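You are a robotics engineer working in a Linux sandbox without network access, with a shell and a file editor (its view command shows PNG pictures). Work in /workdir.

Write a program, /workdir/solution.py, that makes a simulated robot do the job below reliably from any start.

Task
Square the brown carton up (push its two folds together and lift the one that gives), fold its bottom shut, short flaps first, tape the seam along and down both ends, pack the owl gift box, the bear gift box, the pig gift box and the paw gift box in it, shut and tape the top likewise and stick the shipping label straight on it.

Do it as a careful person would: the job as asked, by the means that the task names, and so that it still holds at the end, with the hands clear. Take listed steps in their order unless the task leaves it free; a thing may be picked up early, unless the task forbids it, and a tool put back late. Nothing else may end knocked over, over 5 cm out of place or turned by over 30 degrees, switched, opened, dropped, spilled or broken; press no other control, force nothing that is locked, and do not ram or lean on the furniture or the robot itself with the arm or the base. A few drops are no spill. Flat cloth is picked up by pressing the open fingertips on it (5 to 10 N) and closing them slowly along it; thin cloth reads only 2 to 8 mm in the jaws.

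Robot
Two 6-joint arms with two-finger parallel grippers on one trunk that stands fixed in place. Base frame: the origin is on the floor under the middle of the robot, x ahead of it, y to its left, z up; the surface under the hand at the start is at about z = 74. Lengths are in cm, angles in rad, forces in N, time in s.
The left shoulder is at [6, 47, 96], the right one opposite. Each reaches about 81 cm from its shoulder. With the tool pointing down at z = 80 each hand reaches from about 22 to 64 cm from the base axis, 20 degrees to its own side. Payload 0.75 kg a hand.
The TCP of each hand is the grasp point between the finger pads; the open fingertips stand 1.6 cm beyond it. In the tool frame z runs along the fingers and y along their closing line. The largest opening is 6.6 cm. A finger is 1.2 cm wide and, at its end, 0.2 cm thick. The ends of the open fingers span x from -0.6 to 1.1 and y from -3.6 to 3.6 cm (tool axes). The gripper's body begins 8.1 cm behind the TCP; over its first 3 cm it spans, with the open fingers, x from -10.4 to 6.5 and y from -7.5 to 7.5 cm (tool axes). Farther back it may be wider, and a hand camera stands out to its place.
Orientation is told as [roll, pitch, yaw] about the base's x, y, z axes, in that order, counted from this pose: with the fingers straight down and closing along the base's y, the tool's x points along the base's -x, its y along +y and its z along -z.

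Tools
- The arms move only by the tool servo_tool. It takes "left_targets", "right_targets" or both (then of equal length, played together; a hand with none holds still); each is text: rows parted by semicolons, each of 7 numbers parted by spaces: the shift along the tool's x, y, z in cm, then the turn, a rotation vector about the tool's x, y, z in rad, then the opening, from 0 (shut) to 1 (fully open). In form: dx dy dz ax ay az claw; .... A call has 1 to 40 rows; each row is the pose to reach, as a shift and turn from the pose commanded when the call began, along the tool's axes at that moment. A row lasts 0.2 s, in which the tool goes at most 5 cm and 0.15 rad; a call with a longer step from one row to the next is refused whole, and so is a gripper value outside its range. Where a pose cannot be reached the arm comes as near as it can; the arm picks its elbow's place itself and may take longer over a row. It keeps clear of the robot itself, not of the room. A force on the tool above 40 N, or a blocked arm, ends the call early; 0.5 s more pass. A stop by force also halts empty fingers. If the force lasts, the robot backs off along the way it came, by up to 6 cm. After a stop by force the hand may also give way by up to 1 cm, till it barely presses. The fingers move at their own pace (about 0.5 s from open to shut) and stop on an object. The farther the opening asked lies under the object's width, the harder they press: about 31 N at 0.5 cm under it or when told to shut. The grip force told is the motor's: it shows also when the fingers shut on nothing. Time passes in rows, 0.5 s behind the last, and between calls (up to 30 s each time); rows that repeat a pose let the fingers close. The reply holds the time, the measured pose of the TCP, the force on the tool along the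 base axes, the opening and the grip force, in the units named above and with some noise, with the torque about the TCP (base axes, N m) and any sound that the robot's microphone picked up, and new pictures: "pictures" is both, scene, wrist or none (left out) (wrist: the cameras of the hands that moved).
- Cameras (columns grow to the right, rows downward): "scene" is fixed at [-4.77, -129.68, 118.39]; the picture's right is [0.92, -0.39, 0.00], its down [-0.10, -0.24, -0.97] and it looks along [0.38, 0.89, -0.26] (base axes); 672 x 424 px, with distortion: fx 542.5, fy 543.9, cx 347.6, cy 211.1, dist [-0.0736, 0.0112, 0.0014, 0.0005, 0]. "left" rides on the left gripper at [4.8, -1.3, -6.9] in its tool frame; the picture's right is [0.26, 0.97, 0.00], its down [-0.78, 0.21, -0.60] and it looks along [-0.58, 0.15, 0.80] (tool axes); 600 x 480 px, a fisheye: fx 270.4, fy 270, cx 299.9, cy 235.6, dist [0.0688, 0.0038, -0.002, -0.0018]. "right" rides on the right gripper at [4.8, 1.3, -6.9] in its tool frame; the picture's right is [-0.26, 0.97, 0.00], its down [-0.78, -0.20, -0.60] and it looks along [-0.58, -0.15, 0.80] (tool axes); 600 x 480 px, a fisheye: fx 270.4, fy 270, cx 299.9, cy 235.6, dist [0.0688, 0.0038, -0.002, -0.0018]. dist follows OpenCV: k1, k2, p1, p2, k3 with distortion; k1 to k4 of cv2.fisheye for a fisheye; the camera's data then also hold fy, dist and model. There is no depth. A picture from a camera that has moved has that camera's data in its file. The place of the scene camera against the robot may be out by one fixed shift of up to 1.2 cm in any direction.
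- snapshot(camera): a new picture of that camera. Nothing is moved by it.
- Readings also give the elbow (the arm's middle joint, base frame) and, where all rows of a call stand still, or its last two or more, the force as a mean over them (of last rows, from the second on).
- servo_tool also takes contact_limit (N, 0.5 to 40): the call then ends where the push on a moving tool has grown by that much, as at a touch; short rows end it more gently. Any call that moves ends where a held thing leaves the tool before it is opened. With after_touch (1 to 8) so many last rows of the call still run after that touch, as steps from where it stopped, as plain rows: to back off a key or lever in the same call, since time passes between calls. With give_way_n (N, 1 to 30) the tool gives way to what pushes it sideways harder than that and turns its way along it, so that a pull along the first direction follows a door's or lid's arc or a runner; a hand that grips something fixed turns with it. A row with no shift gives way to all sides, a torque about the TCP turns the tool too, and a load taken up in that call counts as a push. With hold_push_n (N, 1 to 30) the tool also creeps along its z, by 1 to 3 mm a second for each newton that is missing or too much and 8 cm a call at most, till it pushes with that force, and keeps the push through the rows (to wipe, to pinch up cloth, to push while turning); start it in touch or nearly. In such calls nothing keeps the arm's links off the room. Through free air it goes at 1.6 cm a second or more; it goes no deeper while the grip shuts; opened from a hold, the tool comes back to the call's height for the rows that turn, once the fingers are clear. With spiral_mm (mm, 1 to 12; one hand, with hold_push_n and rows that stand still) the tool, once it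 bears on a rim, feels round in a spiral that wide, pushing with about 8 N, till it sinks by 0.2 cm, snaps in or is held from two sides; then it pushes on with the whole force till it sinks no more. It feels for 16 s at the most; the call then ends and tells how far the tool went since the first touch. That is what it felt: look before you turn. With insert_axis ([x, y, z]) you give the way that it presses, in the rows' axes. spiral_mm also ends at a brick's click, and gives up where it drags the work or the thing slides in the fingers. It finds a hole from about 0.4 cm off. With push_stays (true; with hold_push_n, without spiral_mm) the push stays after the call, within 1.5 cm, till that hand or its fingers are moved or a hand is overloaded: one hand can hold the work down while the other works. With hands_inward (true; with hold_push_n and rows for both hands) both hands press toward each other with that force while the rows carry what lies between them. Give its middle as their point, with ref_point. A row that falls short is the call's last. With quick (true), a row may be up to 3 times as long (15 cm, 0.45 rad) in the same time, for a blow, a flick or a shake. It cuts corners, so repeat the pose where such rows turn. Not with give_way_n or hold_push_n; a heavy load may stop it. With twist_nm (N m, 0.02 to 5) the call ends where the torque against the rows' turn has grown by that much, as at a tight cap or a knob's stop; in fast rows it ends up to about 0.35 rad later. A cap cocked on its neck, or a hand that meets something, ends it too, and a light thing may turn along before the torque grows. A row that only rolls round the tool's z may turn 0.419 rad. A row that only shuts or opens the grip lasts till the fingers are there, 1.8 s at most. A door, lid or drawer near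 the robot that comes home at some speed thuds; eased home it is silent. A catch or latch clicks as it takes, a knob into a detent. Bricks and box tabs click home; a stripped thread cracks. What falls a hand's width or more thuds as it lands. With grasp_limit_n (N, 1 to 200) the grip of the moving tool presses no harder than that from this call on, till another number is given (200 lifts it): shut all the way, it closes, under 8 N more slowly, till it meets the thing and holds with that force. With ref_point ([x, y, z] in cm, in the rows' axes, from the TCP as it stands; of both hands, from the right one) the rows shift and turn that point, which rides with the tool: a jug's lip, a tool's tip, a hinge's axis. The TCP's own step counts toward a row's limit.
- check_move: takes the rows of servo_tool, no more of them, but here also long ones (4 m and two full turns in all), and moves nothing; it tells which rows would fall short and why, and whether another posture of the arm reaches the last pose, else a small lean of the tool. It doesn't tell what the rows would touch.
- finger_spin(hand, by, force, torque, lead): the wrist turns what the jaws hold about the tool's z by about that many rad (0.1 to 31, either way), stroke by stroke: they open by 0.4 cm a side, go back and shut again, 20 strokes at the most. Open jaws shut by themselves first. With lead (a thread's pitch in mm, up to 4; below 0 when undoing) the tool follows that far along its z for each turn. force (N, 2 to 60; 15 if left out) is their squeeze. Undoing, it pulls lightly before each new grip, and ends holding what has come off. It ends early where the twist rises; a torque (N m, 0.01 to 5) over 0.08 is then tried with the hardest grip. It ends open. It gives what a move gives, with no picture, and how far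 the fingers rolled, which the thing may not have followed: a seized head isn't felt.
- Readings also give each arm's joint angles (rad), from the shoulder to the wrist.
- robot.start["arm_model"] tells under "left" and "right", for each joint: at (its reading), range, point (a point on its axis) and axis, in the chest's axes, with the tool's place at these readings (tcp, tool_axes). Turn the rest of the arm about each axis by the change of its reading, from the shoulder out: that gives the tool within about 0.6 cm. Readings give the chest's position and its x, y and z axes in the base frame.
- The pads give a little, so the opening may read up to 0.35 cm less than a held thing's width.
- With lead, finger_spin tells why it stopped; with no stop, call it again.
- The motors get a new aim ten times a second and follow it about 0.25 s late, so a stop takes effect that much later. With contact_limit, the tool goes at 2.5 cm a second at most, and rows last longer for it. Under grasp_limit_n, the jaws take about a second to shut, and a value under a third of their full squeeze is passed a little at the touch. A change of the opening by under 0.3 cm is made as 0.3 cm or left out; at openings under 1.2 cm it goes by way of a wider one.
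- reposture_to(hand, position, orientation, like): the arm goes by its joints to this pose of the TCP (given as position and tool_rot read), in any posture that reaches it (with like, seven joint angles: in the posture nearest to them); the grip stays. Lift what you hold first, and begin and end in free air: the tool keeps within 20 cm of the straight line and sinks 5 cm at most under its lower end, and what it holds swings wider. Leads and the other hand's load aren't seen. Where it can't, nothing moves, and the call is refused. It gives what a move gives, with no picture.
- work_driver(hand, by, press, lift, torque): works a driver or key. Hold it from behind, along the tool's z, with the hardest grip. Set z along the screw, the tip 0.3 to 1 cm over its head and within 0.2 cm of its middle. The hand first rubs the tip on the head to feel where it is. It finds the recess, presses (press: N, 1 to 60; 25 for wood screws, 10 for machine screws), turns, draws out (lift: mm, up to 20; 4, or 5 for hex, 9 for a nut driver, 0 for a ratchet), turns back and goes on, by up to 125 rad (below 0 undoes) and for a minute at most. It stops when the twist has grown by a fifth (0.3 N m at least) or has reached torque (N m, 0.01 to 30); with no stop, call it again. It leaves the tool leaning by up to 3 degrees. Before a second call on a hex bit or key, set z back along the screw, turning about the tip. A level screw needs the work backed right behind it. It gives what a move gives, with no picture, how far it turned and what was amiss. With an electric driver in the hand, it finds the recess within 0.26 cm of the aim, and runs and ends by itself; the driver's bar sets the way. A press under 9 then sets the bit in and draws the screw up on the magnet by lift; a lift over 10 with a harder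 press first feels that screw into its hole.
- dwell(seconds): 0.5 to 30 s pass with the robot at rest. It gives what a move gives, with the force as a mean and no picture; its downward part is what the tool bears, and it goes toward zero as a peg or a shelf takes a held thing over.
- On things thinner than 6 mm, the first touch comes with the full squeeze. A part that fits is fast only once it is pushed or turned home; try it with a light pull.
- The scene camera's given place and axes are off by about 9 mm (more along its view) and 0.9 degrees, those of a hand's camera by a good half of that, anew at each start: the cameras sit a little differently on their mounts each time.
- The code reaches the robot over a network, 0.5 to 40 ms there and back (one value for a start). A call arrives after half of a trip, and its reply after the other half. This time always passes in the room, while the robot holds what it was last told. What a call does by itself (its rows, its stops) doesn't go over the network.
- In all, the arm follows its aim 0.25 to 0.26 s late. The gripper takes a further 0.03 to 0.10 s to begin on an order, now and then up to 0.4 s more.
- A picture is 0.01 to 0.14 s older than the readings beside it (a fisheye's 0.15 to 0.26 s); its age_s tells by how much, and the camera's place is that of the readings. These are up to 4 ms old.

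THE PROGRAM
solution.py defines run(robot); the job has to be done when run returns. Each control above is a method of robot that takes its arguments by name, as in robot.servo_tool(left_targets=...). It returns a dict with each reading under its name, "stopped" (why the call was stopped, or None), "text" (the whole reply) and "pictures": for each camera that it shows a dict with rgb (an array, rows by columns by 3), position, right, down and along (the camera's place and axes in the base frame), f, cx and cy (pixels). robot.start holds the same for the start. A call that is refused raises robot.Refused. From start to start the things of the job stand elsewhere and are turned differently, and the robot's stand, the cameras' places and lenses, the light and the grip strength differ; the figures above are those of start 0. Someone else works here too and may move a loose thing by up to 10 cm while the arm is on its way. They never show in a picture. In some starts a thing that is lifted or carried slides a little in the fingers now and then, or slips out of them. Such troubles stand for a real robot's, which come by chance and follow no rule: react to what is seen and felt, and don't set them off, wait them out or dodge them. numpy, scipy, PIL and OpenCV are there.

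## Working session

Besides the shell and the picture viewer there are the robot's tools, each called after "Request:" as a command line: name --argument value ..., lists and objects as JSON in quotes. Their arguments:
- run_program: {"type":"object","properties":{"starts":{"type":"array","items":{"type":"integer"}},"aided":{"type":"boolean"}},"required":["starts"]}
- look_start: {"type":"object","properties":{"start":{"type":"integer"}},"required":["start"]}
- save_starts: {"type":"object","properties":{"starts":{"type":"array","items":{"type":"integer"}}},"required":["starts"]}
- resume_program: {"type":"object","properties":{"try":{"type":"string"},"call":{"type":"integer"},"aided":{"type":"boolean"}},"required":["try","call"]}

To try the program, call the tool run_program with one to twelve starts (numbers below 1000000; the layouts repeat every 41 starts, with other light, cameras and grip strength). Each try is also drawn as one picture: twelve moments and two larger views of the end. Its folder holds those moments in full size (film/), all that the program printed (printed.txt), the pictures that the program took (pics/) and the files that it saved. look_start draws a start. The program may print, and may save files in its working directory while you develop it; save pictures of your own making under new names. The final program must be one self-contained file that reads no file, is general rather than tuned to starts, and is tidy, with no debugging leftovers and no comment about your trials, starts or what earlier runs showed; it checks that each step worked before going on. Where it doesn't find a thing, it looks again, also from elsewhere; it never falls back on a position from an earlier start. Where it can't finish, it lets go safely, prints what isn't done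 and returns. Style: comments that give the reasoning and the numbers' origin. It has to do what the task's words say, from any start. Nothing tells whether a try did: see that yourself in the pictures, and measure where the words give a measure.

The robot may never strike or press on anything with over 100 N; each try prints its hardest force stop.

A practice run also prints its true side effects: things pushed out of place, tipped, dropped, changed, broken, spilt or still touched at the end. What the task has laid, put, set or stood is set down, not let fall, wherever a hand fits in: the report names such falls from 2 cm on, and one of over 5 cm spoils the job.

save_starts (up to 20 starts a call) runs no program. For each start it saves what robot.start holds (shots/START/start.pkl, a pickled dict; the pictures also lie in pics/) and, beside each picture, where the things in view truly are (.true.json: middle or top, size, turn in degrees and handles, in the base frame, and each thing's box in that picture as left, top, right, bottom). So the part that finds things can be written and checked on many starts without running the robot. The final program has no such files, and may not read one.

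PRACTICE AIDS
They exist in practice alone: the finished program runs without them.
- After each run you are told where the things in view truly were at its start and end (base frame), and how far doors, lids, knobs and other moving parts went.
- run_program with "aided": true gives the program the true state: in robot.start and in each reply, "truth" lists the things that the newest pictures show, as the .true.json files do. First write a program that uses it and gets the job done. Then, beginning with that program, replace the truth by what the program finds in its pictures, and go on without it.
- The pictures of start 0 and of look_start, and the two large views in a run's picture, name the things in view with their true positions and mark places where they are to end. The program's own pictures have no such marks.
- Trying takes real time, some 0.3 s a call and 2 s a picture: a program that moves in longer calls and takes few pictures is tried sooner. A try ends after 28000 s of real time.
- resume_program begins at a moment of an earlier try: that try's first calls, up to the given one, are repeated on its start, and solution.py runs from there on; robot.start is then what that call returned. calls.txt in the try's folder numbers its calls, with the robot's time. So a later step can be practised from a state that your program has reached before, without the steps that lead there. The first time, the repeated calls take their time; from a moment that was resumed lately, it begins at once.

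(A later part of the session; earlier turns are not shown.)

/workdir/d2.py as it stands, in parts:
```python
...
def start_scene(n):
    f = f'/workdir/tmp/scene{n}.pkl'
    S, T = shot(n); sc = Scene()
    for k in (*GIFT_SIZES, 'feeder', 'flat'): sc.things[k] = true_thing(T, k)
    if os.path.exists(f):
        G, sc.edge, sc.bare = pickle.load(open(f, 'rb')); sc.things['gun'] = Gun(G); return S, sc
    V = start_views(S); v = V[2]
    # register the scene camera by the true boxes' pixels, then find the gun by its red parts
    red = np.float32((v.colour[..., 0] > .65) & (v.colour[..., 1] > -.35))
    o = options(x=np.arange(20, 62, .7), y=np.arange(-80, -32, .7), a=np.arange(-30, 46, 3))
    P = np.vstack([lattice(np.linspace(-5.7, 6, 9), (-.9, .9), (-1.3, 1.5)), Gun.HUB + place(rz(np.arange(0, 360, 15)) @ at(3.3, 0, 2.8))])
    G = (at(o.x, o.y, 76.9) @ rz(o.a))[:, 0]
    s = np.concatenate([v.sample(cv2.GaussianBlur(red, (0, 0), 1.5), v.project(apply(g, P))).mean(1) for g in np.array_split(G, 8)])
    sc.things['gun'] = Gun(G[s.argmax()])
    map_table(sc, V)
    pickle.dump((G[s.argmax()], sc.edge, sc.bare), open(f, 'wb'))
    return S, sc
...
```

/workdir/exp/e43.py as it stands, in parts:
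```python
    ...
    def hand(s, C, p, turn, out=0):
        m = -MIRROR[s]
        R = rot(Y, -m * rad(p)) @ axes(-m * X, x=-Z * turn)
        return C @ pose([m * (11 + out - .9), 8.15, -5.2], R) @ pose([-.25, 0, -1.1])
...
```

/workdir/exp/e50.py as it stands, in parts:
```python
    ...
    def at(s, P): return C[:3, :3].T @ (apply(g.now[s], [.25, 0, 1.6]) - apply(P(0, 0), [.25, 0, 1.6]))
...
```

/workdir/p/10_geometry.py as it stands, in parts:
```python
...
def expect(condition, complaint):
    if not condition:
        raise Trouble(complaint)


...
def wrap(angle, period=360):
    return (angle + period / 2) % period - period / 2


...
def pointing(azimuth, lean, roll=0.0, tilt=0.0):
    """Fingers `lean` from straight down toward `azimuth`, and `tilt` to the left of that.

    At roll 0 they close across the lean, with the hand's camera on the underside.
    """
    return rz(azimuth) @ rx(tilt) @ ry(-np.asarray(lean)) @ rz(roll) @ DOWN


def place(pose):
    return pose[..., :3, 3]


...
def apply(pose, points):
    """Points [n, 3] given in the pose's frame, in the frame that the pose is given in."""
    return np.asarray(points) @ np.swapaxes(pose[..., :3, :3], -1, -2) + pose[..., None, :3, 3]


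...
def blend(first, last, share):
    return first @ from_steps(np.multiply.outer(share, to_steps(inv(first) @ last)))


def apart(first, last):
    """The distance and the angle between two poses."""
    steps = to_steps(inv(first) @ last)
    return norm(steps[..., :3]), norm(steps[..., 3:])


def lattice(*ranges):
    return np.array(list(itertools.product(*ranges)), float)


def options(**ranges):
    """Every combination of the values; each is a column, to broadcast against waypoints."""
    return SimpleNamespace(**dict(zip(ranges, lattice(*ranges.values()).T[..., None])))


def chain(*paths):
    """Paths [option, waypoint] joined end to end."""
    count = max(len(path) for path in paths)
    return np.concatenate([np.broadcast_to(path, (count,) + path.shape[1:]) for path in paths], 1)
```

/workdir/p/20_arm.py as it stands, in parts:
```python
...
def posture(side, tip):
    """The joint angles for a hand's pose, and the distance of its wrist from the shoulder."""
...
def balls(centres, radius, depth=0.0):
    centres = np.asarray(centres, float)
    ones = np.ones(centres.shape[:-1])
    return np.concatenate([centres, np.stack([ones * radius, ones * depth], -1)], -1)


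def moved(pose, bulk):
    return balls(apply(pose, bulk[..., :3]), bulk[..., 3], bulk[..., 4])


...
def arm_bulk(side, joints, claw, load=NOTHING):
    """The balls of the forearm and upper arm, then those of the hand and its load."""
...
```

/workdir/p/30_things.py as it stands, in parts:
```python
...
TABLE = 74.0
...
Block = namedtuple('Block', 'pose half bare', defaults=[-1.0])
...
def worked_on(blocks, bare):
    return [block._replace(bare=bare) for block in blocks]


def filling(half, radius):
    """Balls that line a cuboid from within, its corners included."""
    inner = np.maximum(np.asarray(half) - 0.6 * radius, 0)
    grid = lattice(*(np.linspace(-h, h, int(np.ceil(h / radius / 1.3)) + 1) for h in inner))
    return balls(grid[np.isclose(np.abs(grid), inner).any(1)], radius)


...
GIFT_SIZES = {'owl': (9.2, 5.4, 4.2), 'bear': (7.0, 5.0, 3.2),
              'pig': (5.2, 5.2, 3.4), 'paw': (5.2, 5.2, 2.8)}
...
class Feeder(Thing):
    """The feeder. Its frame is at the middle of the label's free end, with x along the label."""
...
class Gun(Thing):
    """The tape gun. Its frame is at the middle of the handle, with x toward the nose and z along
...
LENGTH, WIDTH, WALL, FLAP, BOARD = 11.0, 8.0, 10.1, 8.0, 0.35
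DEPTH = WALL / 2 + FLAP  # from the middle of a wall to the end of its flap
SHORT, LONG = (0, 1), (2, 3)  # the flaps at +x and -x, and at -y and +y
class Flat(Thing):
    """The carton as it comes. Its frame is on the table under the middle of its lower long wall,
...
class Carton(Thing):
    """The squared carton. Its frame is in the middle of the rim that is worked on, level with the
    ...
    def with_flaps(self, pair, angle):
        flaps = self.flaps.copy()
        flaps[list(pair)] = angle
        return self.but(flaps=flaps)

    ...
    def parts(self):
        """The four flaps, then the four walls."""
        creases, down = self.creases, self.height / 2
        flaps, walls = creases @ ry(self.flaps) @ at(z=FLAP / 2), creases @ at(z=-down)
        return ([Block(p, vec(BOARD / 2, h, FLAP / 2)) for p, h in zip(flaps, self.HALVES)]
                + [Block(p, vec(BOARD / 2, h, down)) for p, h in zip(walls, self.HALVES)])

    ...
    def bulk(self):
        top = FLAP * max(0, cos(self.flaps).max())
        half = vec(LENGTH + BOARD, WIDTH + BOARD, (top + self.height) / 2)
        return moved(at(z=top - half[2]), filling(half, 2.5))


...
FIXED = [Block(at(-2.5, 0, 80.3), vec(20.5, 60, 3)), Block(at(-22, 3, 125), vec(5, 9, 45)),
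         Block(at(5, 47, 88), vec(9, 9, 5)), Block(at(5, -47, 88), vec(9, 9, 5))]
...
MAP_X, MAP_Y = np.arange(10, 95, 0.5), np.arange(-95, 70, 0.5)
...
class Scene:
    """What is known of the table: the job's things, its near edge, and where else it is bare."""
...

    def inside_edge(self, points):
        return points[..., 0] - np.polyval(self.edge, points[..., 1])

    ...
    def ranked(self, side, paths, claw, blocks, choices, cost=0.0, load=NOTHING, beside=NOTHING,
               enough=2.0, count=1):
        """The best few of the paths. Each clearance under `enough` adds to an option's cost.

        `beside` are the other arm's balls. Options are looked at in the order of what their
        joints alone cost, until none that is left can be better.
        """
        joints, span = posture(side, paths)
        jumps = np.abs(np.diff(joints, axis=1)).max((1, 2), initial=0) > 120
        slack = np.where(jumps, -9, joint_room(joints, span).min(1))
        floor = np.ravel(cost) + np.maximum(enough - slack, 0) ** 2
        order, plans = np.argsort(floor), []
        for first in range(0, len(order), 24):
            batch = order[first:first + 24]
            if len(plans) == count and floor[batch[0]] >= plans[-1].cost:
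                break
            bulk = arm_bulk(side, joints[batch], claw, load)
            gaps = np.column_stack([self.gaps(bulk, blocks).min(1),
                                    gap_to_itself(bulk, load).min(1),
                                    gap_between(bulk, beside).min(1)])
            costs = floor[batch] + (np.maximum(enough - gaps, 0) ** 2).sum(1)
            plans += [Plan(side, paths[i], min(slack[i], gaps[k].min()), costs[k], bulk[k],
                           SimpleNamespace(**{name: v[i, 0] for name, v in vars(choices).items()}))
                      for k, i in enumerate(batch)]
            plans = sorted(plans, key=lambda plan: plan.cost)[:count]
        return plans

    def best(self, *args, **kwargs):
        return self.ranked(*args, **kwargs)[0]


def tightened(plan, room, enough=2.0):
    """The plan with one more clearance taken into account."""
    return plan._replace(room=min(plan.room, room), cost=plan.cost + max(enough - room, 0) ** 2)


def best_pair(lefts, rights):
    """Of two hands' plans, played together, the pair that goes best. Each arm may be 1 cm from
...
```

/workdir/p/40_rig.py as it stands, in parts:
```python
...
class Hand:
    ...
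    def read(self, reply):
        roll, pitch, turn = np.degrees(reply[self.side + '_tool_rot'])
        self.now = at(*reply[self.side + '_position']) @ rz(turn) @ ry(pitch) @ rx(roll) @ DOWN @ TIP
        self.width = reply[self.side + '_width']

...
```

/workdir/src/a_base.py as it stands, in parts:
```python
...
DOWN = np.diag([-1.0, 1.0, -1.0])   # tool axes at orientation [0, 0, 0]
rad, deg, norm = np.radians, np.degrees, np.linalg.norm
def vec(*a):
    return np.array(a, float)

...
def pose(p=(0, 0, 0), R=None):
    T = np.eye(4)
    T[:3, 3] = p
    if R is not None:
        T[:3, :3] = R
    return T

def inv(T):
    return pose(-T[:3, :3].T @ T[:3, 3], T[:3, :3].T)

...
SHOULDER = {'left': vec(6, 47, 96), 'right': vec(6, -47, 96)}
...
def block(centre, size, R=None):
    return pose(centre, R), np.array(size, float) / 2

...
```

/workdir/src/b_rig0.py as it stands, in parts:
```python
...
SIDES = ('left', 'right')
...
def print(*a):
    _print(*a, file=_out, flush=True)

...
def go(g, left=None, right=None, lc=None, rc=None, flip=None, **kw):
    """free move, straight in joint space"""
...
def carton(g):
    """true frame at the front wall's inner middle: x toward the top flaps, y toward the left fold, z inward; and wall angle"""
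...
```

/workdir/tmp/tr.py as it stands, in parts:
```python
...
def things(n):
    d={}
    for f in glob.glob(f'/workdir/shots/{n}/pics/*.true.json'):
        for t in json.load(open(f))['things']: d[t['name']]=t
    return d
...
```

View /workdir/tmp/a.png

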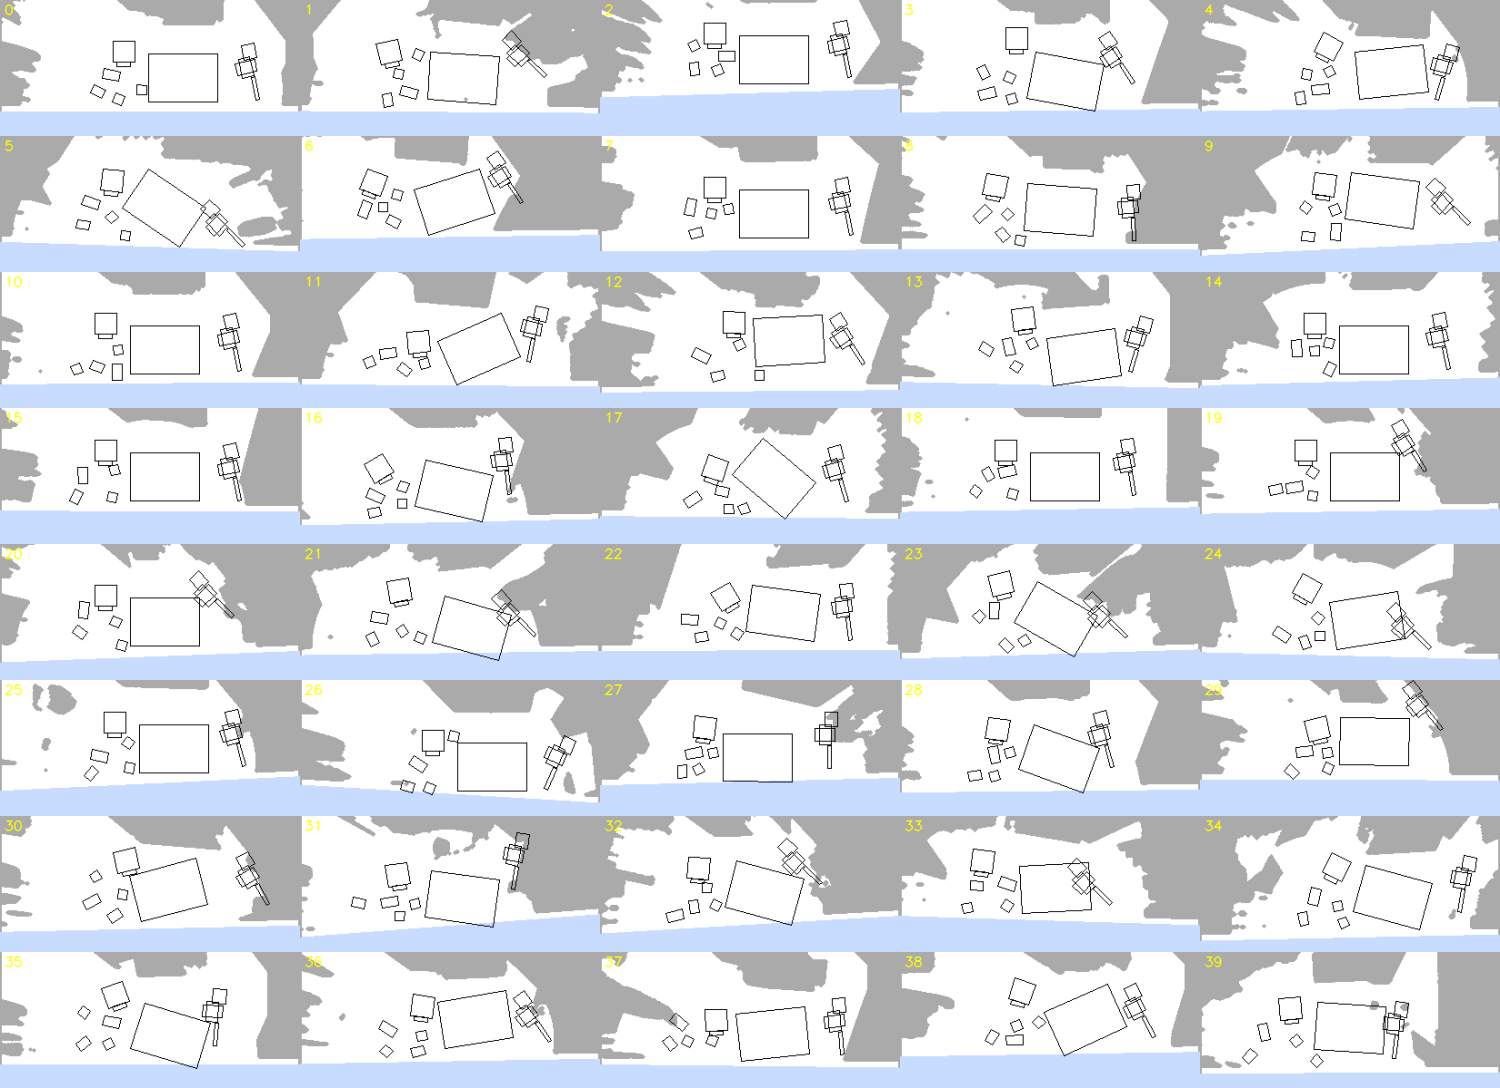

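```bash
cd /workdir/p && cat > 70_plans.py <<'EOF'
# ==== Planning the steps ==========================================================================
# Each planner lists the ways in which a step could be done and returns the one with most room.

PAD = at(z=0.5)  # the pads bear 0.5 cm behind the fingertips; a held thing swivels about that point
ALL_ROUND = range(-180, 180, 45)


def plan_look(scene, hand, beside, target, distance, slope, azimuth=None):
    """A pose from which the hand's camera looks down on a point at about this slope. The point is
    put some 15 degrees from the fingers' line, where the open fingers hide nothing."""
    o = options(azimuth=range(-180, 180, 20), slope=slope - vec(0, 10, 20, 30, -10),
                off=(5, 17, 30), far=(1, 0.85, 1.2))
    paths = (at(*target) @ rz(o.azimuth) @ ry(o.slope) @ at(-distance * o.far) @ ry(o.off - 90)
             @ DOWN @ at(*-CAMERA[hand.side]))
    cost = ((o.slope - slope) / 15) ** 2 + ((o.off - 15) / 20) ** 2 + (4 * (o.far - 1)) ** 2
    cost += norm(posture(hand.side, paths)[0] - posture(hand.side, hand.aim)[0]) / 300
    if azimuth is not None:
        cost += (wrap(o.azimuth - azimuth) / 25) ** 2
    return scene.best(hand.side, paths, 1, scene.blocks(), o, cost, hand.load.bulk, beside, 3.5)


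# ---- Gift boxes

def plan_take_gift(scene, name, side, lean):
    """Across a side that fits the jaws, at the box's middle, so that it hangs in balance."""
    gift = scene.things[name]
    fits = [a for a, half in ((0, gift.half[1]), (90, gift.half[0])) if 2 * half < JAW - 1]
    o = options(azimuth=[a + turn for a in fits for turn in (0, 180)],
                lean=(-25, -12, 0, 10, 20, 28, 36, 45), tilt=(0, -12, 12), along=(0, -1, 1))
    grips = rz(o.azimuth) @ at(o.along) @ pointing(0, o.lean, 0, o.tilt) @ PAD
    cost = ((o.lean - lean) / 15) ** 2 + (o.tilt / 8) ** 2 + o.along ** 2
    return scene.best(side, gift.pose @ grips @ at(z=vec(-13, -6, 0)), 1, scene.blocks(name), o, cost,
                      enough=1.2)


def plan_park_gift(scene, name, side, grip, spots, costs):
    o = options(spot=range(len(spots)))
    paths = at(z=vec(7, 0)) @ spots[:, None] @ grip
    return scene.best(side, paths, 1, scene.blocks(name), o, costs,
                      moved(inv(grip), scene.things[name].bulk))


# Where the boxes go, long side across the seam. Two rows fill the width; the columns stay near the
# middle, because the hand's rail is 15 cm long. The longest box shares its column with the lowest.
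SLOTS = {'owl': (4, -2.9), 'bear': (-4, -3.6), 'pig': (-4, 4.2), 'paw': (4, 5.0)}
PACKING_LEAN = 28  # lifts the hand's bracket over the rim, and still keeps its camera off the boxes


def plan_pack(scene, carton, name, mirror, grip):
    """Down near the middle, out to the slot below the rim but above the other boxes, and down.

    The box may come down a little tilted; it then stands on an edge and settles when let go.
    """
    half = vec(*GIFT_SIZES[name]) / 2 if name not in scene.things else scene.things[name].half
    x, y = np.multiply(SLOTS[name], mirror)
    o = options(turn=(90, -90), pitch=(0, -6, 6, -14, 14, -22, 22), tilt=(0, -8, 8, -15, 15))
    attitude = rz(o.turn) @ rx(o.tilt) @ ry(o.pitch)
    floor = 1.5 * BOARD - WALL + np.abs(attitude[..., 2, :3]) @ half
    heights = floor + vec(19, 9, 5.5, 0)
    paths = carton.pose @ at(x * vec(0.7, 1, 1, 1), y * vec(0.3, 0.5, 1, 1), heights) @ attitude @ grip
    blocks = scene.blocks('carton', *GIFT_SIZES) + worked_on(carton.blocks(), 0.1)
    load = Block(carton.pose @ at(z=-WALL), vec(LENGTH, WIDTH, 4.5), 7.5)
    return scene.best(LEFT, paths, 0.92, blocks + [load], o, (o.pitch / 12) ** 2 + (o.tilt / 20) ** 2,
                      enough=1.5)


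# ---- Squaring up

def plan_drag(scene, flat, goal):
    """Open fingertips, pressed on the middle of the flat carton, slide it over the table."""
    o = options(roll=ALL_ROUND, y=(-9, -12, -15))
    track = blend(flat.pose, goal.pose, vec(0, 0, 0.33, 0.67, 1, 1))
    paths = track @ at(0, o.y, vec(6, 1.2, 1.2, 1.2, 1.2, 6)) @ pointing(o.roll, 0)
    blocks = scene.blocks('carton')
    plan = scene.best(RIGHT, paths, 1, blocks, o, np.abs(o.y + 9) / 3 + np.abs(o.roll) / 400)
    sweep = moved(track, flat.bulk)
    gaps = scene.gaps(sweep, blocks)[:, len(FIXED) + 2:]
    spare = (gaps - np.minimum(gaps[0], 1.5)).min(initial=0)
    return tightened(plan, 2 + 2 * spare)._replace(swept=np.concatenate([plan.swept, sweep], 1))


def on_arc(angle):
    """Where the right fold is, in the flat carton's frame, when the short walls have risen so."""
    return at(0, -LENGTH - 2 * WIDTH * cos(angle), BOARD + 2 * WIDTH * sin(angle))


OVERBEND = 133  # creases spring back by some 45 degrees, and the walls' go no further than 135


def plan_square(scene, flat):
    """The ends of shut fingers against the two folds, leaning so that nothing else touches them.
    A flat pad would bear on both layers and hold them shut."""
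    o = options(x=(0, -2.5, 2.5), lean=(35, 40, 46), swing=(0, -20, 20, -40, 40), roll=(90, -90))
    cost = (o.x / 3) ** 2 + (o.swing / 30) ** 2
    blocks = scene.blocks('carton')
    wall = Block(flat.pose @ at(0, LENGTH) @ rx(5) @ at(z=WIDTH), vec(DEPTH, 0.2, WIDTH), 5)
    paths = (flat.pose @ at(o.x, LENGTH + vec(2.2, 2.2, 0.3, 5, 12), vec(8, 0, 0, 6, 17))
             @ pointing(o.swing - 90, o.lean, o.roll))
    left = scene.best(LEFT, paths, 0, blocks + [wall], o, cost + ((o.lean - 42) / 15) ** 2)
    way = np.concatenate([at(0, -LENGTH - 2 * WIDTH - 2.2, vec(8, 0)),
                          on_arc(vec(2, 30, 60, 90, 110, OVERBEND))])
    paths = flat.pose @ at(o.x) @ way @ pointing(o.swing + 90, o.lean, o.roll)
    right = scene.best(RIGHT, paths, 0, blocks, o,
                       cost + ((o.lean - 35) / 15) ** 2 + ((o.x - left.choice.x) / 3) ** 2)
    # Overbent, the left wall leans far out, and the carton may have slid 2 cm that way.
    leaning = flat.pose @ at(0, LENGTH + 2) @ rx(90 - OVERBEND) @ at(z=WIDTH)
    sweep = moved(leaning, filling((DEPTH, 0.2, WIDTH), 0.8))
    return tightened(left, scene.gaps(sweep, blocks).min()), right


def lying(flat):
    """The carton as it lies once squared, with its frame at the rim of the bottom flaps."""
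    return Carton(flat.pose @ at(-WALL / 2, 0, WIDTH + BOARD) @ rz(-90) @ rx(90))


def plan_stand(scene, tube, goal):
    """The upper bottom flap is pinched close to its crease, where it hardly bends. The carton is
    tipped onto its top flaps and turned, just clear of the table."""
    o = options(roll=(0, 180), lean=(0, -10, 10, -20, 20), short=(0.8, 2.2), turn=(0, 180), lift=(3, 9))
    grip = at(0, WIDTH + BOARD / 2, o.short) @ pointing(0, o.lean, o.roll)
    middle = tube.pose @ at(z=-WALL / 2)
    share, tipped = vec(0, 0.05, 0.15, 0.4, 0.7, 1, 1), vec(90, 60, 30, 0, 0, 0, 0)
    x, y, _ = (place(middle) + np.outer(share, place(goal.pose) - place(middle))).T
    z = TABLE + (WIDTH + BOARD) * sin(tipped) + DEPTH * cos(tipped) + o.lift * vec(1, 1, 1, 1, 1, 1, 0)
    track = (at(x, y, z) @ rz(yaw(middle) + share * wrap(yaw(goal.pose) + o.turn - yaw(middle)))
             @ rx(tipped) @ at(z=WALL / 2))
    paths = chain(tube.pose @ at(z=vec(11, 0)) @ grip, track @ grip, at(z=9.5) @ track[:, -1:] @ grip)
    cost = (o.lean / 15) ** 2 + o.short / 2 + o.lift / 20
    blocks = scene.blocks('carton')
    frames = chain(np.tile(tube.pose, (1, 2, 1, 1)), track, track[:, -1:])
    sweeps = moved(track, tube.bulk)
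    cost = cost[:, 0] + np.maximum(2 - scene.gaps(sweeps, blocks).min((1, 2)), 0) ** 2
    flap = Block(frames @ tube.parts[3].pose @ at(z=-1.5), tube.parts[3].half, 9)
    return scene.best(RIGHT, paths, 0.7, blocks + [flap], o, cost)


# ---- Flaps

def plan_bend(scene, carton, pair, angle):
    """Both hands at once push opposite flaps round their creases, so that the light carton stays
    where it is. The fingertips go nearer to the crease as the flap turns in, not to run off it."""
    inward = angle > 0
    flaps = carton.flaps[list(pair)]
    first = min(flaps.min(), 60) - 25 if inward else flaps.max() + 28
    angles = np.r_[first, np.linspace(first, angle, 9)]
    radii = np.interp(np.abs(angles), (45, 90, 130), (6.3, 5.3, 4.8))
    heights = np.r_[max(FLAP * cos(flaps).max() + 3, 7), (radii * cos(angles))[1:]]
    # Past 90 degrees a finger that leans more would bear on the rim.
    lean = 10 if not inward else 42 if angle <= 90 else 20
    o = options(lean=lean + vec(0, -12, 8), tilt=(0, -15, 15, -28, 28, -40, 40), roll=ALL_ROUND)
    cost = ((o.lean - lean) / 15) ** 2 + (o.tilt / 35) ** 2 + (o.roll % 90) / 200
    way = at(radii * sin(angles), 0, heights) @ pointing(0, o.lean, o.roll, o.tilt)
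    panels = [block for i, block in enumerate(carton.blocks()) if i not in pair]
    blocks = scene.blocks('carton') + worked_on(panels, 3)
    creases = carton.pose @ carton.creases[list(pair)]
    if norm(place(creases[0]) - SHOULDER[LEFT]) - norm(place(creases[0]) - SHOULDER[RIGHT]) > \
            norm(place(creases[1]) - SHOULDER[LEFT]) - norm(place(creases[1]) - SHOULDER[RIGHT]):
        creases = creases[::-1]
    return best_pair(*(scene.ranked(side, crease @ way, 0, blocks, o, cost, enough=1.5, count=8)
                       for side, crease in zip(SIDES, creases)))


def plan_slide(scene, carton, goal):
    """One flap is pinched down to its crease, and the carton is led over the table by it."""
    standing = [i for i in range(4) if abs(carton.flaps[i]) < 55]
    expect(standing, 'no flap stands up to lead the carton by')
    o = options(flap=standing, roll=(90, -90), tilt=(0, -15, 15), short=(0.8, 2.5))
    flap = o.flap.astype(int)
    share = vec(0, 0, 0.25, 0.5, 0.75, 1, 1)
    track = (at(*np.outer(place(goal.pose) - place(carton.pose), share)) @ carton.pose
             @ rz(share * wrap(yaw(goal.pose) - yaw(carton.pose), 180)))
    creases = track @ carton.creases[flap] @ ry(carton.flaps[flap])
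    paths = creases @ at(z=o.short + vec(10, 0, 0, 0, 0, 0, 10)) @ pointing(0, 0, o.roll, o.tilt)
    cost = (o.tilt / 20) ** 2 + o.short / 2 + (carton.flaps[flap] / 40) ** 2
    edge = Block(creases @ at(z=FLAP / 2 - 1.5), vec(0.2, WIDTH, FLAP / 2), 9)
    return scene.best(RIGHT, paths, 0.6, scene.blocks('carton') + [edge], o, cost)


# ---- Taping

GUN_HANG = 48  # by about so much the gun swivels in the fingers once it is lifted


def gun_grip(hang):
    """The hand in the gun's frame: at the front of the handle, which is nearest to its balance,
    and with the camera toward the nose, so that the handle has room to swivel up."""
    return at(4.85) @ pointing(0, hang, 180) @ PAD


def gun_at(x, z, tilt, y=0.0):
    """The gun in the carton's frame, with its roller at x, y, z and its handle `tilt` ahead."""
    return at(x, y, z) @ ry(90 + tilt) @ rx(-90) @ at(*-Gun.ROLLER)


def plan_take_gun(scene, gun):
    """The wrist's end stop may be in the way; a grip a little askew just turns the gun."""
    o = options(askew=(0, -4, 4, -8, 8, -12, 12), hang=(0, 10, -10, 25))
    paths = gun.pose @ at(4.85, 0, vec(13, 5, 0)) @ rz(o.askew) @ at(-4.85) @ gun_grip(o.hang)
    return scene.best(RIGHT, paths, 0.8, scene.blocks('gun'), o,
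                      (o.askew / 10) ** 2 + (o.hang / 15) ** 2, enough=1)


# The roller's way: x, z, the gun's tilt, and the push along x and z. The roller's radius is 1.25.
# Tape sticks under about 4 N. At the far corner the roller goes wide and without a push, because it
# would catch in the step between the flaps and the wall.
ON_WALL, ON_TOP, TAPE_DOWN = LENGTH + BOARD + 1.25, BOARD / 2 + 1.25, -4.8
TAPE_START = vec((-17, TAPE_DOWN, -40, 0, 0), (-ON_WALL - 1.5, TAPE_DOWN, -40, 0, 0),
                 (-ON_WALL, TAPE_DOWN, -40, 5, 0))
TAPE_UP = vec((-ON_WALL, 0.2, -40, 5.5, 1), (-12.2, 1.1, -35, 4, -3), (-11.3, ON_TOP, -25, 1.5, -7),
              (-9, ON_TOP, -10, 1.5, -12))
TAPE_HALF = vec((-3, ON_TOP, 0, 2, -13),)
TAPE_ON = vec((5, ON_TOP, 15, 2, -13), (10, ON_TOP, 35, 2, -12))
TAPE_OVER = vec((12, ON_TOP, 40, 1, -9), (13, ON_TOP, 45, 0, -4), (14.3, 0.9, 62, 0, 0),
                (14.3, -1.5, 62, 0, 0), (ON_WALL, -1.5, 62, -7, 0))
TAPE_END = vec((ON_WALL, TAPE_DOWN - 0.3, 62, -7, -1),)
TAPE_CUT = vec(*[(ON_WALL, TAPE_DOWN - 0.3, tilt, -4.5, 0) for tilt in (48, 40, 32, 24)])
TAPE_OFF = vec((17, TAPE_DOWN, 35, 0, 0), (16, 8, 10, 0, 0))


def plan_hold(scene, carton):
    """The left hand's two holds: open, with a finger on each long flap and its camera looking
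    along the seam; and, once the tape holds the flaps, shut and beside the gun's way."""
    shut = carton.with_flaps(range(4), 90)
    blocks = scene.blocks('carton', 'gun') + worked_on(shut.blocks(), 5)
    o = options(azimuth=(150, 160, 170, 180), lean=(28, 35, 42, 48))
    paths = carton.pose @ at(6, 0, vec(10, 0.3)) @ pointing(o.azimuth, o.lean)
    both = scene.best(LEFT, paths, 1, blocks, o, ((o.azimuth - 170) / 25) ** 2 + ((o.lean - 35) / 15) ** 2)
    o = options(azimuth=(95, 110, 125, 140), lean=(40, 47), x=(1, 3))
    paths = carton.pose @ at(o.x, -5.8, vec(5, 0.4)) @ pointing(o.azimuth, o.lean)
    return both, scene.best(LEFT, paths, 0, blocks, o, ((o.azimuth - 110) / 25) ** 2 + o.x / 5 - o.lean / 50 + 1)


def plan_tape(scene, carton, grip, holds):
    halves = (np.vstack([TAPE_START, TAPE_UP, TAPE_HALF]),
              np.vstack([TAPE_ON, TAPE_OVER, TAPE_END, TAPE_CUT, TAPE_OFF]))
    path = carton.pose @ gun_at(*np.vstack(halves).T[:3]) @ grip
    beside = np.repeat([hold.swept[-1] for hold in holds], [len(half) for half in halves], 0)
    return scene.best(RIGHT, path[None], 0.3, scene.blocks('carton', 'gun'), options(only=[0]),
                      load=moved(inv(grip), Gun.bulk), beside=beside, enough=1.5)


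# ---- Turning over

def plan_steady(scene, carton):
    """The left fingertips on the taped end, to pin the carton while the right ones push in."""
    o = options(azimuth=range(140, 260, 20), lean=(10, 20, 30, 40), x=(1, 3))
    paths = carton.pose @ at(o.x, 5.5, vec(8, 0.4)) @ pointing(o.azimuth, o.lean)
    return scene.best(LEFT, paths, 0, scene.blocks('carton'), o, (o.lean / 40) ** 2 + o.x / 5)


def plan_turn_over(scene, carton, goal):
    """A shut carton offers only one grip: the side edge of a long flap at its open end. One finger
    nudges the short flap in to get behind it. The carton is rolled over about the seam with that
    flap passing over the top. The hand then points upward, which the table doesn't allow, so the
    carton is set on its far edge and laid down while the flap swivels in the fingers."""
    o = options(pitch=(28, 34), level=(2, 8), high=(20, 23), late=(0, 1), flap=(1, -1))
    half = carton.height / 2
    start = carton.pose @ at(z=-half)

    def grip(pitch, out=0.0):
        return (at(1.8 - LENGTH - out, o.flap * (WIDTH + BOARD / 2), 3.7 - half)
                @ pointing(0, 90 - pitch) @ PAD)

    tilts = (o.pitch + o.level) * vec(1, 0.75, 0.5, 0.25, 0)
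    landing = (goal.pose @ at(LENGTH + 0.2, 0, -goal.height) @ ry(tilts)
               @ at(-LENGTH - 0.2, 0, half + BOARD / 2) @ rx(180))
    rolled = np.linspace(0, 1, 9)
    share = np.where(o.late, rolled ** 2, rolled)
    first, last = place(start) + 8 * Z, place(landing[:, :1]) + 4 * Z
    x, y, z = np.moveaxis(first + share[..., None] * (last - first), -1, 0)
    z = z + (TABLE + o.high - z) * sin(180 * rolled)
    track = (at(x, y, z) @ rz(yaw(start) + share * wrap(yaw(goal.pose) - yaw(start)))
             @ ry(tilts[:, :1] * np.maximum(2 * rolled - 1, 0)) @ rx(180 * o.flap * rolled))
    paths = chain(start @ at(z=vec(10, 0, 0)) @ grip(o.pitch, vec(5, 4, 0)), track @ grip(o.pitch),
                  landing @ grip(tilts - o.level),
                  at(z=vec(0, 10)) @ landing[:, -1:] @ grip(-o.level, 5))
    blocks = scene.blocks('carton')
    gaps = scene.gaps(moved(track, balls(carton.bulk[:, :3] + half * Z, 2.5)), blocks, bare=-1)
    cost = (o.pitch - 28) / 10 + (o.high - 20) / 20 + o.level / 20 + (o.flap < 0)
    cost = cost[:, 0] + np.maximum(2.5 - gaps.min((1, 2)), 0) ** 2
    return scene.best(RIGHT, paths, 0.5, blocks, o, cost)


# ---- The label

LABEL_BITE = 1.6  # of the 2.4 cm that overhang the feeder


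def plan_take_label(scene, feeder):
    """By the faces of its free end, with the hand as level as its bulk allows; then back and up."""
    o = options(roll=(90, -90), askew=(0, -10, 10, -20, 20, -30, 30), lean=(70, 62))
    paths = (feeder.pose @ at(LABEL_BITE) @ rz(o.askew)
             @ at(vec(-6, -3.5, 0, -2, -5, -6), 0, vec(5, -0.4, -0.4, 0, 2, 14))
             @ pointing(0, o.lean, o.roll))
    return scene.best(LEFT, paths, 0.5, scene.blocks('feeder'), o,
                      (o.askew / 15) ** 2 + (70 - o.lean) / 8)


def plan_stick_label(scene, carton, taken):
    """On one half of the top, along the seam, as the leaflet shows. The far end hangs lower and
    sticks first. The right fingertips then pin the label, since its glue clings to the left ones,
    and pat it down all over."""
    blocks = scene.blocks('carton') + worked_on(carton.with_flaps(range(4), 90).blocks(), 9)
    o = options(half=(3.8, -3.8))
    paths = (carton.pose @ at(Feeder.LABEL_LENGTH / 2 - LABEL_BITE, o.half) @ rz(180 + taken.askew)
             @ at(vec(-0.5, 0, 0, -3, -5, -8), 0, vec(7, 3, 0.8, 0.8, 1.5, 7))
             @ pointing(0, np.minimum(taken.lean, vec(70, 68, 65, 65, 65, 65)), taken.roll))
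    left = scene.best(LEFT, paths, 0.2, blocks, o)
    middle = carton.pose @ at(0, left.choice.half, 0.4)
    o = options(azimuth=range(-90, 91, 30), lean=(10, 25), roll=(0, 180))
    paths = middle @ at(0.5, 0, vec(6, 0)) @ pointing(o.azimuth, o.lean, o.roll)
    return left, scene.best(RIGHT, paths, 0, blocks, o, o.lean / 50, beside=left.swept[2], enough=1.5)


# ---- Where each step is done

SHORT_FOLD, LONG_FOLD = 128, 90  # a crease that is held for a minute springs back by 36 degrees
SPLAY, SPLAYED = {SHORT: -45, LONG: -85}, (-15, -15, -40, -40)


def cheapest(candidates, planner):
    """Of (cost, value) pairs, the value for which the planner's plans add least, with these."""
    lowest, choice = np.inf, None
    for cost, value in sorted(candidates, key=lambda candidate: candidate[0]):
        plans, more = [], iter(planner(value))
        while cost < lowest - 0.3:
            plan = next(more, None)
            if plan is None:
                lowest, choice = cost, (value, plans)
            else:
                plans.append(plan)
                cost += plan.cost
    expect(choice, 'there is no room for the carton on the table')
    return choice


def carton_spots(scene, carton, xs, ys, azimuths, inside):
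    """Places where the carton stands clear, with its middle at least `inside` the table's edge."""
    for x, y, azimuth in lattice(xs, ys, azimuths):
        spot = carton.standing(x, y, azimuth)
        room = scene.gaps(moved(spot.pose, spot.bulk), scene.blocks('carton')).min()
        margin = scene.inside_edge(place(spot.pose)) - inside
        if room > 1 and margin > 0:
            yield max(4 - room, 0) ** 2 / 3 + max(4 - margin, 0) ** 2 / 8, spot


def taping_plans(scene, carton):
    holds = plan_hold(scene, carton)
    yield from holds
    for hang in (GUN_HANG - 8, GUN_HANG + 7):
        yield plan_tape(scene, carton, gun_grip(hang), holds)


def closing_plans(scene, carton):
    yield from taping_plans(scene, carton)
    yield from plan_bend(scene, carton.with_flaps(SHORT, 90), LONG, LONG_FOLD)
    yield from plan_bend(scene, carton, SHORT, SHORT_FOLD)


def upright_at(carton, flaps):
    return Carton(None, flaps, floored=True).standing(*place(carton.pose)[:2], yaw(carton.pose))


def choose_taping_spot(scene):
    """The gun gets round both ends only if the seam runs from the far right to the near left."""
    def plans(carton):
        yield from taping_plans(scene, upright_at(carton, SPLAYED))
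        shut = carton.with_flaps(range(4), 90)
        x, y, _ = place(carton.pose)
        yield plan_turn_over(scene, shut, upright_at(carton, SPLAYED).standing(x, y + 6, 105))
        yield plan_steady(scene, shut)
        yield from closing_plans(scene, carton)

    spots = carton_spots(scene, Carton(None), range(32, 49, 2), range(-26, -3, 2), (135, 143, 151), 10)
    return cheapest([(cost + (norm(place(spot.pose) - SHOULDER[RIGHT]) / 4 - 11.7) ** 2 / 4, spot)
                     for cost, spot in spots], plans)


def packing_plans(scene, carton, mirror):
    for name in ('paw', 'pig', 'owl', 'bear'):
        yield plan_pack(scene, carton, name, mirror, pointing(0, PACKING_LEAN) @ PAD)


def choose_packing_spot(scene, taping):
    """Near enough to the left arm, and where the right one can set the carton down and fetch it."""
    def plans(carton):
        yield from packing_plans(scene, carton, (1, 1))
        yield plan_turn_over(scene, taping.with_flaps(range(4), 90), carton)
        yield plan_slide(scene, carton, upright_at(taping, SPLAYED))
        for pair in (LONG, SHORT):
            yield from plan_bend(scene, carton.with_flaps(pair, 0), pair, SPLAY[pair])

    return cheapest(carton_spots(scene, upright_at(taping, SPLAYED), range(30, 47, 2), range(-12, 13, 2),
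                                 (85, 95, 105, 115, 125), 7), plans)


def choose_squaring_spot(scene, flat, taping):
    """Where the carton lies, or else the nearest place with room for both hands at its folds."""
    def plans(spot):
        yield from plan_square(scene, spot)
        yield plan_stand(scene, lying(Flat(spot.pose @ at(0, 2))), taping)
        if spot is not flat:
            yield plan_drag(scene, flat, spot)

    spots = [(0, flat)]
    for x, y, turn in lattice(range(-15, 7, 3), range(-12, 19, 3), (0, -12, 12, -24, 24)):
        middle = at(x, y) @ flat.pose @ Flat.MIDDLE @ rz(turn)
        ends = apply(middle, [(0, -LENGTH - WIDTH - 3, 0), (0, LENGTH + WIDTH + 3, 0)])
        if scene.inside_edge(ends).min() > 7:
            spots.append((3 + np.hypot(x, y) / 8 + abs(turn) / 15, Flat(middle @ inv(Flat.MIDDLE))))
    return cheapest(spots, plans)


EOF
cd /workdir; python3 - <<'EOF'
import re
f='p/30_things.py'; s=open(f).read()
s=s.replace("""            bulk = arm_bulk(side, joints[batch], claw, load)
            gaps = np.column_stack([self.gaps(bulk, blocks).min(1),""","""            bulk = arm_bulk(side, joints[batch], claw, load)
            these = [b._replace(pose=b.pose[batch]) if b.pose.ndim == 4 else b for b in blocks]
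            gaps = np.column_stack([self.gaps(bulk, these).min(1),""")
s=s.replace("""    def inside_edge(self""","""    def without(self, *names):
        scene = Scene()
        scene.edge, scene.bare = self.edge, self.bare
        scene.things = {name: thing for name, thing in self.things.items() if name not in names}
        return scene

    def inside_edge(self""")
open(f,'w').write(s)
EOF
cat > tmp/pl.py <<'EOF'
exec(open('/workdir/d2.py').read())
def one(n):
    S,sc=start_scene(n); sc.bare[np.ix_(MAP_X<70,MAP_Y<-42)]=20
    e=sc.without(*GIFT_SIZES); t=time.time(); out=f'{n} '
    f=lambda th,ps: '(%d,%d,%d) '%(*place(th.pose)[:2].round(),round(yaw(th.pose)))+' '.join('%.1f'%p.room for p in ps)+' c%.0f | '%sum(p.cost for p in ps)
    try:
        T,a=choose_taping_spot(e); out+='T'+f(T,a)
        P,b=choose_packing_spot(e,T); out+='P'+f(P,b)
        F,c=choose_squaring_spot(e,sc.things['flat'] ,T) if 0 else choose_squaring_spot(e,e.things['carton'],T); out+=('F' if F is e.things['carton'] else 'DRAG%.0f/%.0f'%apart(F.pose,e.things['carton'].pose))+f(F,c)
        if len(ns)==1: out+='\n'+'\n'.join(str({k:float(v) for k,v in vars(p.choice).items()})+' %.1f'%p.cost for p in a+b+c)
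    except Trouble as x: out+=str(x)
    return out+'%.0fs'%(time.time()-t)
ns=eval(sys.argv[1])
from multiprocessing import Pool
for o in Pool(2).imap(one,ns): print(o,flush=True)
EOF
sed -i "s/for k in (\*GIFT_SIZES, 'feeder', 'flat'): sc.things\[k\] = true_thing(T, k)/for k in (*GIFT_SIZES, 'feeder', 'flat'): sc.things[k.replace('flat', 'carton')] = true_thing(T, k)/" d2.py
OMP_NUM_THREADS=1 OPENBLAS_NUM_THREADS=1 timeout 550 python3 tmp/pl.py "[16]"
```

```text
16 T(36,-10,143) -1.5 -1.5 -1.5 -1.5 -1.5 -1.5 -1.5 -1.5 -1.5 -1.5 -1.5 -1.5 -1.5 -1.5 c155 | P(34,4,95) -1.5 -1.5 -1.5 -1.5 -1.5 -1.5 -1.5 -1.5 -1.5 -1.5 c100 | F(41,-7,-13) -1.5 -1.5 -1.5 c47 | 
{'azimuth': 170.0, 'lean': 35.0} 12.2
{'azimuth': 110.0, 'lean': 47.0, 'x': 1.0} 12.5
{'only': 0.0} 9.3
{'only': 0.0} 9.3
{'pitch': 28.0, 'level': 8.0, 'high': 20.0, 'late': 0.0, 'flap': 1.0} 14.7
{'azimuth': 140.0, 'lean': 40.0, 'x': 1.0} 13.4
{'azimuth': 170.0, 'lean': 35.0} 12.2
{'azimuth': 110.0, 'lean': 47.0, 'x': 1.0} 12.5
{'only': 0.0} 9.0
{'only': 0.0} 9.8
{'lean': 42.0, 'tilt': 15.0, 'roll': -180.0} 9.2
{'lean': 42.0, 'tilt': 0.0, 'roll': 0.0} 9.0
{'lean': 20.0, 'tilt': 0.0, 'roll': -135.0} 11.6
{'lean': 8.0, 'tilt': 0.0, 'roll': -135.0} 10.3
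{'turn': 90.0, 'pitch': 0.0, 'tilt': -8.0} 9.8
{'turn': 90.0, 'pitch': 0.0, 'tilt': 15.0} 9.6
{'turn': -90.0, 'pitch': 6.0, 'tilt': 15.0} 9.8
{'turn': -90.0, 'pitch': 0.0, 'tilt': -15.0} 9.6
{'pitch': 28.0, 'level': 2.0, 'high': 20.0, 'late': 0.0, 'flap': 1.0} 12.4
{'flap': 1.0, 'roll': -90.0, 'tilt': 0.0, 'short': 0.8} 12.8
{'lean': 10.0, 'tilt': 15.0, 'roll': -90.0} 9.2
{'lean': 10.0, 'tilt': 15.0, 'roll': -180.0} 9.2
{'lean': 10.0, 'tilt': 0.0, 'roll': -180.0} 9.0
{'lean': 10.0, 'tilt': 0.0, 'roll': -180.0} 9.0
{'x': 0.0, 'lean': 40.0, 'swing': 20.0, 'roll': 90.0} 14.4
{'x': 0.0, 'lean': 35.0, 'swing': 0.0, 'roll': -90.0} 12.8
{'roll': 180.0, 'lean': 0.0, 'short': 0.8, 'turn': 0.0, 'lift': 3.0} 20.0156s
```

```bash
cd /workdir; cat > ed.py <<'EOF'
def sub(f, *pairs):
    import glob
    f = glob.glob(f'/workdir/p/{f}*.py')[0] if f[0].isdigit() else f
    s = open(f).read()
    for a, b in zip(pairs[::2], pairs[1::2]):
        if s.count(a) != 1: print('!! %d matches in %s: %s' % (s.count(a), f, a[:70]))
        else: s = s.replace(a, b)
    open(f, 'w').write(s)
EOF
python3 - <<'EOF'
from ed import sub
sub('20','[2.4] * 5 + [4.5] * 2  # wrist to shoulder','[2.4] * 4  # from the wrist toward the shoulder',
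"""    share = np.linspace(0, 1, len(ROD_RADII) // 2)[:, None]
    rods = np.concatenate([wrist + share * (elbow - wrist),
                           crank + share * (SHOULDER[side] - crank)], -2)""",
"""    share = np.linspace(0, 1, 8)[:, None]
    rods = np.concatenate([wrist + share * (elbow - wrist),
                           crank + share[:5] * (SHOULDER[side] - crank)], -2)""")
sub('30',"""    out = np.abs(apply(inv(block.pose), bulk[..., :3])) - block.half
    gaps = norm(np.maximum(out, 0)) + np.minimum(out.max(-1), 0) - bulk[..., 3]""",
"""    out = np.abs(apply(inv(block.pose), bulk[..., :3])) - block.half
    deepest = np.maximum(np.maximum(out[..., 0], out[..., 1]), out[..., 2])
    gaps = norm(np.maximum(out, 0)) + np.minimum(deepest, 0) - bulk[..., 3]""",
"floor[batch[0]] >= plans[-1].cost:","floor[batch[0]] >= plans[-1].cost - 0.3:")
sub('10',"""norm = partial(np.linalg.norm, axis=-1)
""","""

def norm(vectors):
    return np.sqrt(np.einsum('...i,...i', vectors, vectors))
""")
EOF
export OMP_NUM_THREADS=1 OPENBLAS_NUM_THREADS=1; timeout 550 python3 tmp/pl.py "[16]"
```

```text
16 T(36,-10,143) 3.4 2.9 1.0 1.0 0.6 3.4 3.4 2.9 2.3 0.6 1.4 1.5 0.0 0.9 c10 | P(34,4,95) 0.9 1.7 1.6 1.7 1.9 2.3 1.7 2.3 6.9 5.9 c4 | DRAG6/12(45,-11,-25) 1.2 1.6 0.8 2.0 c5 | 
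{'azimuth': 170.0, 'lean': 35.0} 0.0
{'azimuth': 110.0, 'lean': 47.0, 'x': 1.0} 0.3
{'only': 0.0} 0.3
{'only': 0.0} 0.3
{'pitch': 28.0, 'level': 8.0, 'high': 20.0, 'late': 0.0, 'flap': 1.0} 2.4
{'azimuth': 140.0, 'lean': 40.0, 'x': 1.0} 1.2
{'azimuth': 170.0, 'lean': 35.0} 0.0
{'azimuth': 110.0, 'lean': 47.0, 'x': 1.0} 0.3
{'only': 0.0} 0.0
{'only': 0.0} 0.8
{'lean': 42.0, 'tilt': 15.0, 'roll': -180.0} 0.2
{'lean': 42.0, 'tilt': 0.0, 'roll': 0.0} 0.0
{'lean': 20.0, 'tilt': 0.0, 'roll': -135.0} 2.6
{'lean': 8.0, 'tilt': 0.0, 'roll': -135.0} 1.3
{'turn': 90.0, 'pitch': 0.0, 'tilt': -8.0} 0.8
{'turn': 90.0, 'pitch': 0.0, 'tilt': 15.0} 0.6
{'turn': -90.0, 'pitch': 6.0, 'tilt': 15.0} 0.8
{'turn': -90.0, 'pitch': 0.0, 'tilt': -15.0} 0.6
{'pitch': 28.0, 'level': 2.0, 'high': 20.0, 'late': 0.0, 'flap': 1.0} 0.1
{'flap': 1.0, 'roll': -90.0, 'tilt': 0.0, 'short': 0.8} 0.5
{'lean': 10.0, 'tilt': 15.0, 'roll': -90.0} 0.2
{'lean': 10.0, 'tilt': 15.0, 'roll': -180.0} 0.2
{'lean': 10.0, 'tilt': 0.0, 'roll': -180.0} 0.0
{'lean': 10.0, 'tilt': 0.0, 'roll': -180.0} 0.0
{'x': 0.0, 'lean': 40.0, 'swing': 20.0, 'roll': 90.0} 2.1
{'x': 0.0, 'lean': 35.0, 'swing': 0.0, 'roll': -90.0} 0.2
{'roll': 180.0, 'lean': 0.0, 'short': 0.8, 'turn': 0.0, 'lift': 3.0} 2.9
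{'roll': 0.0, 'y': -9.0} 0.018s
```

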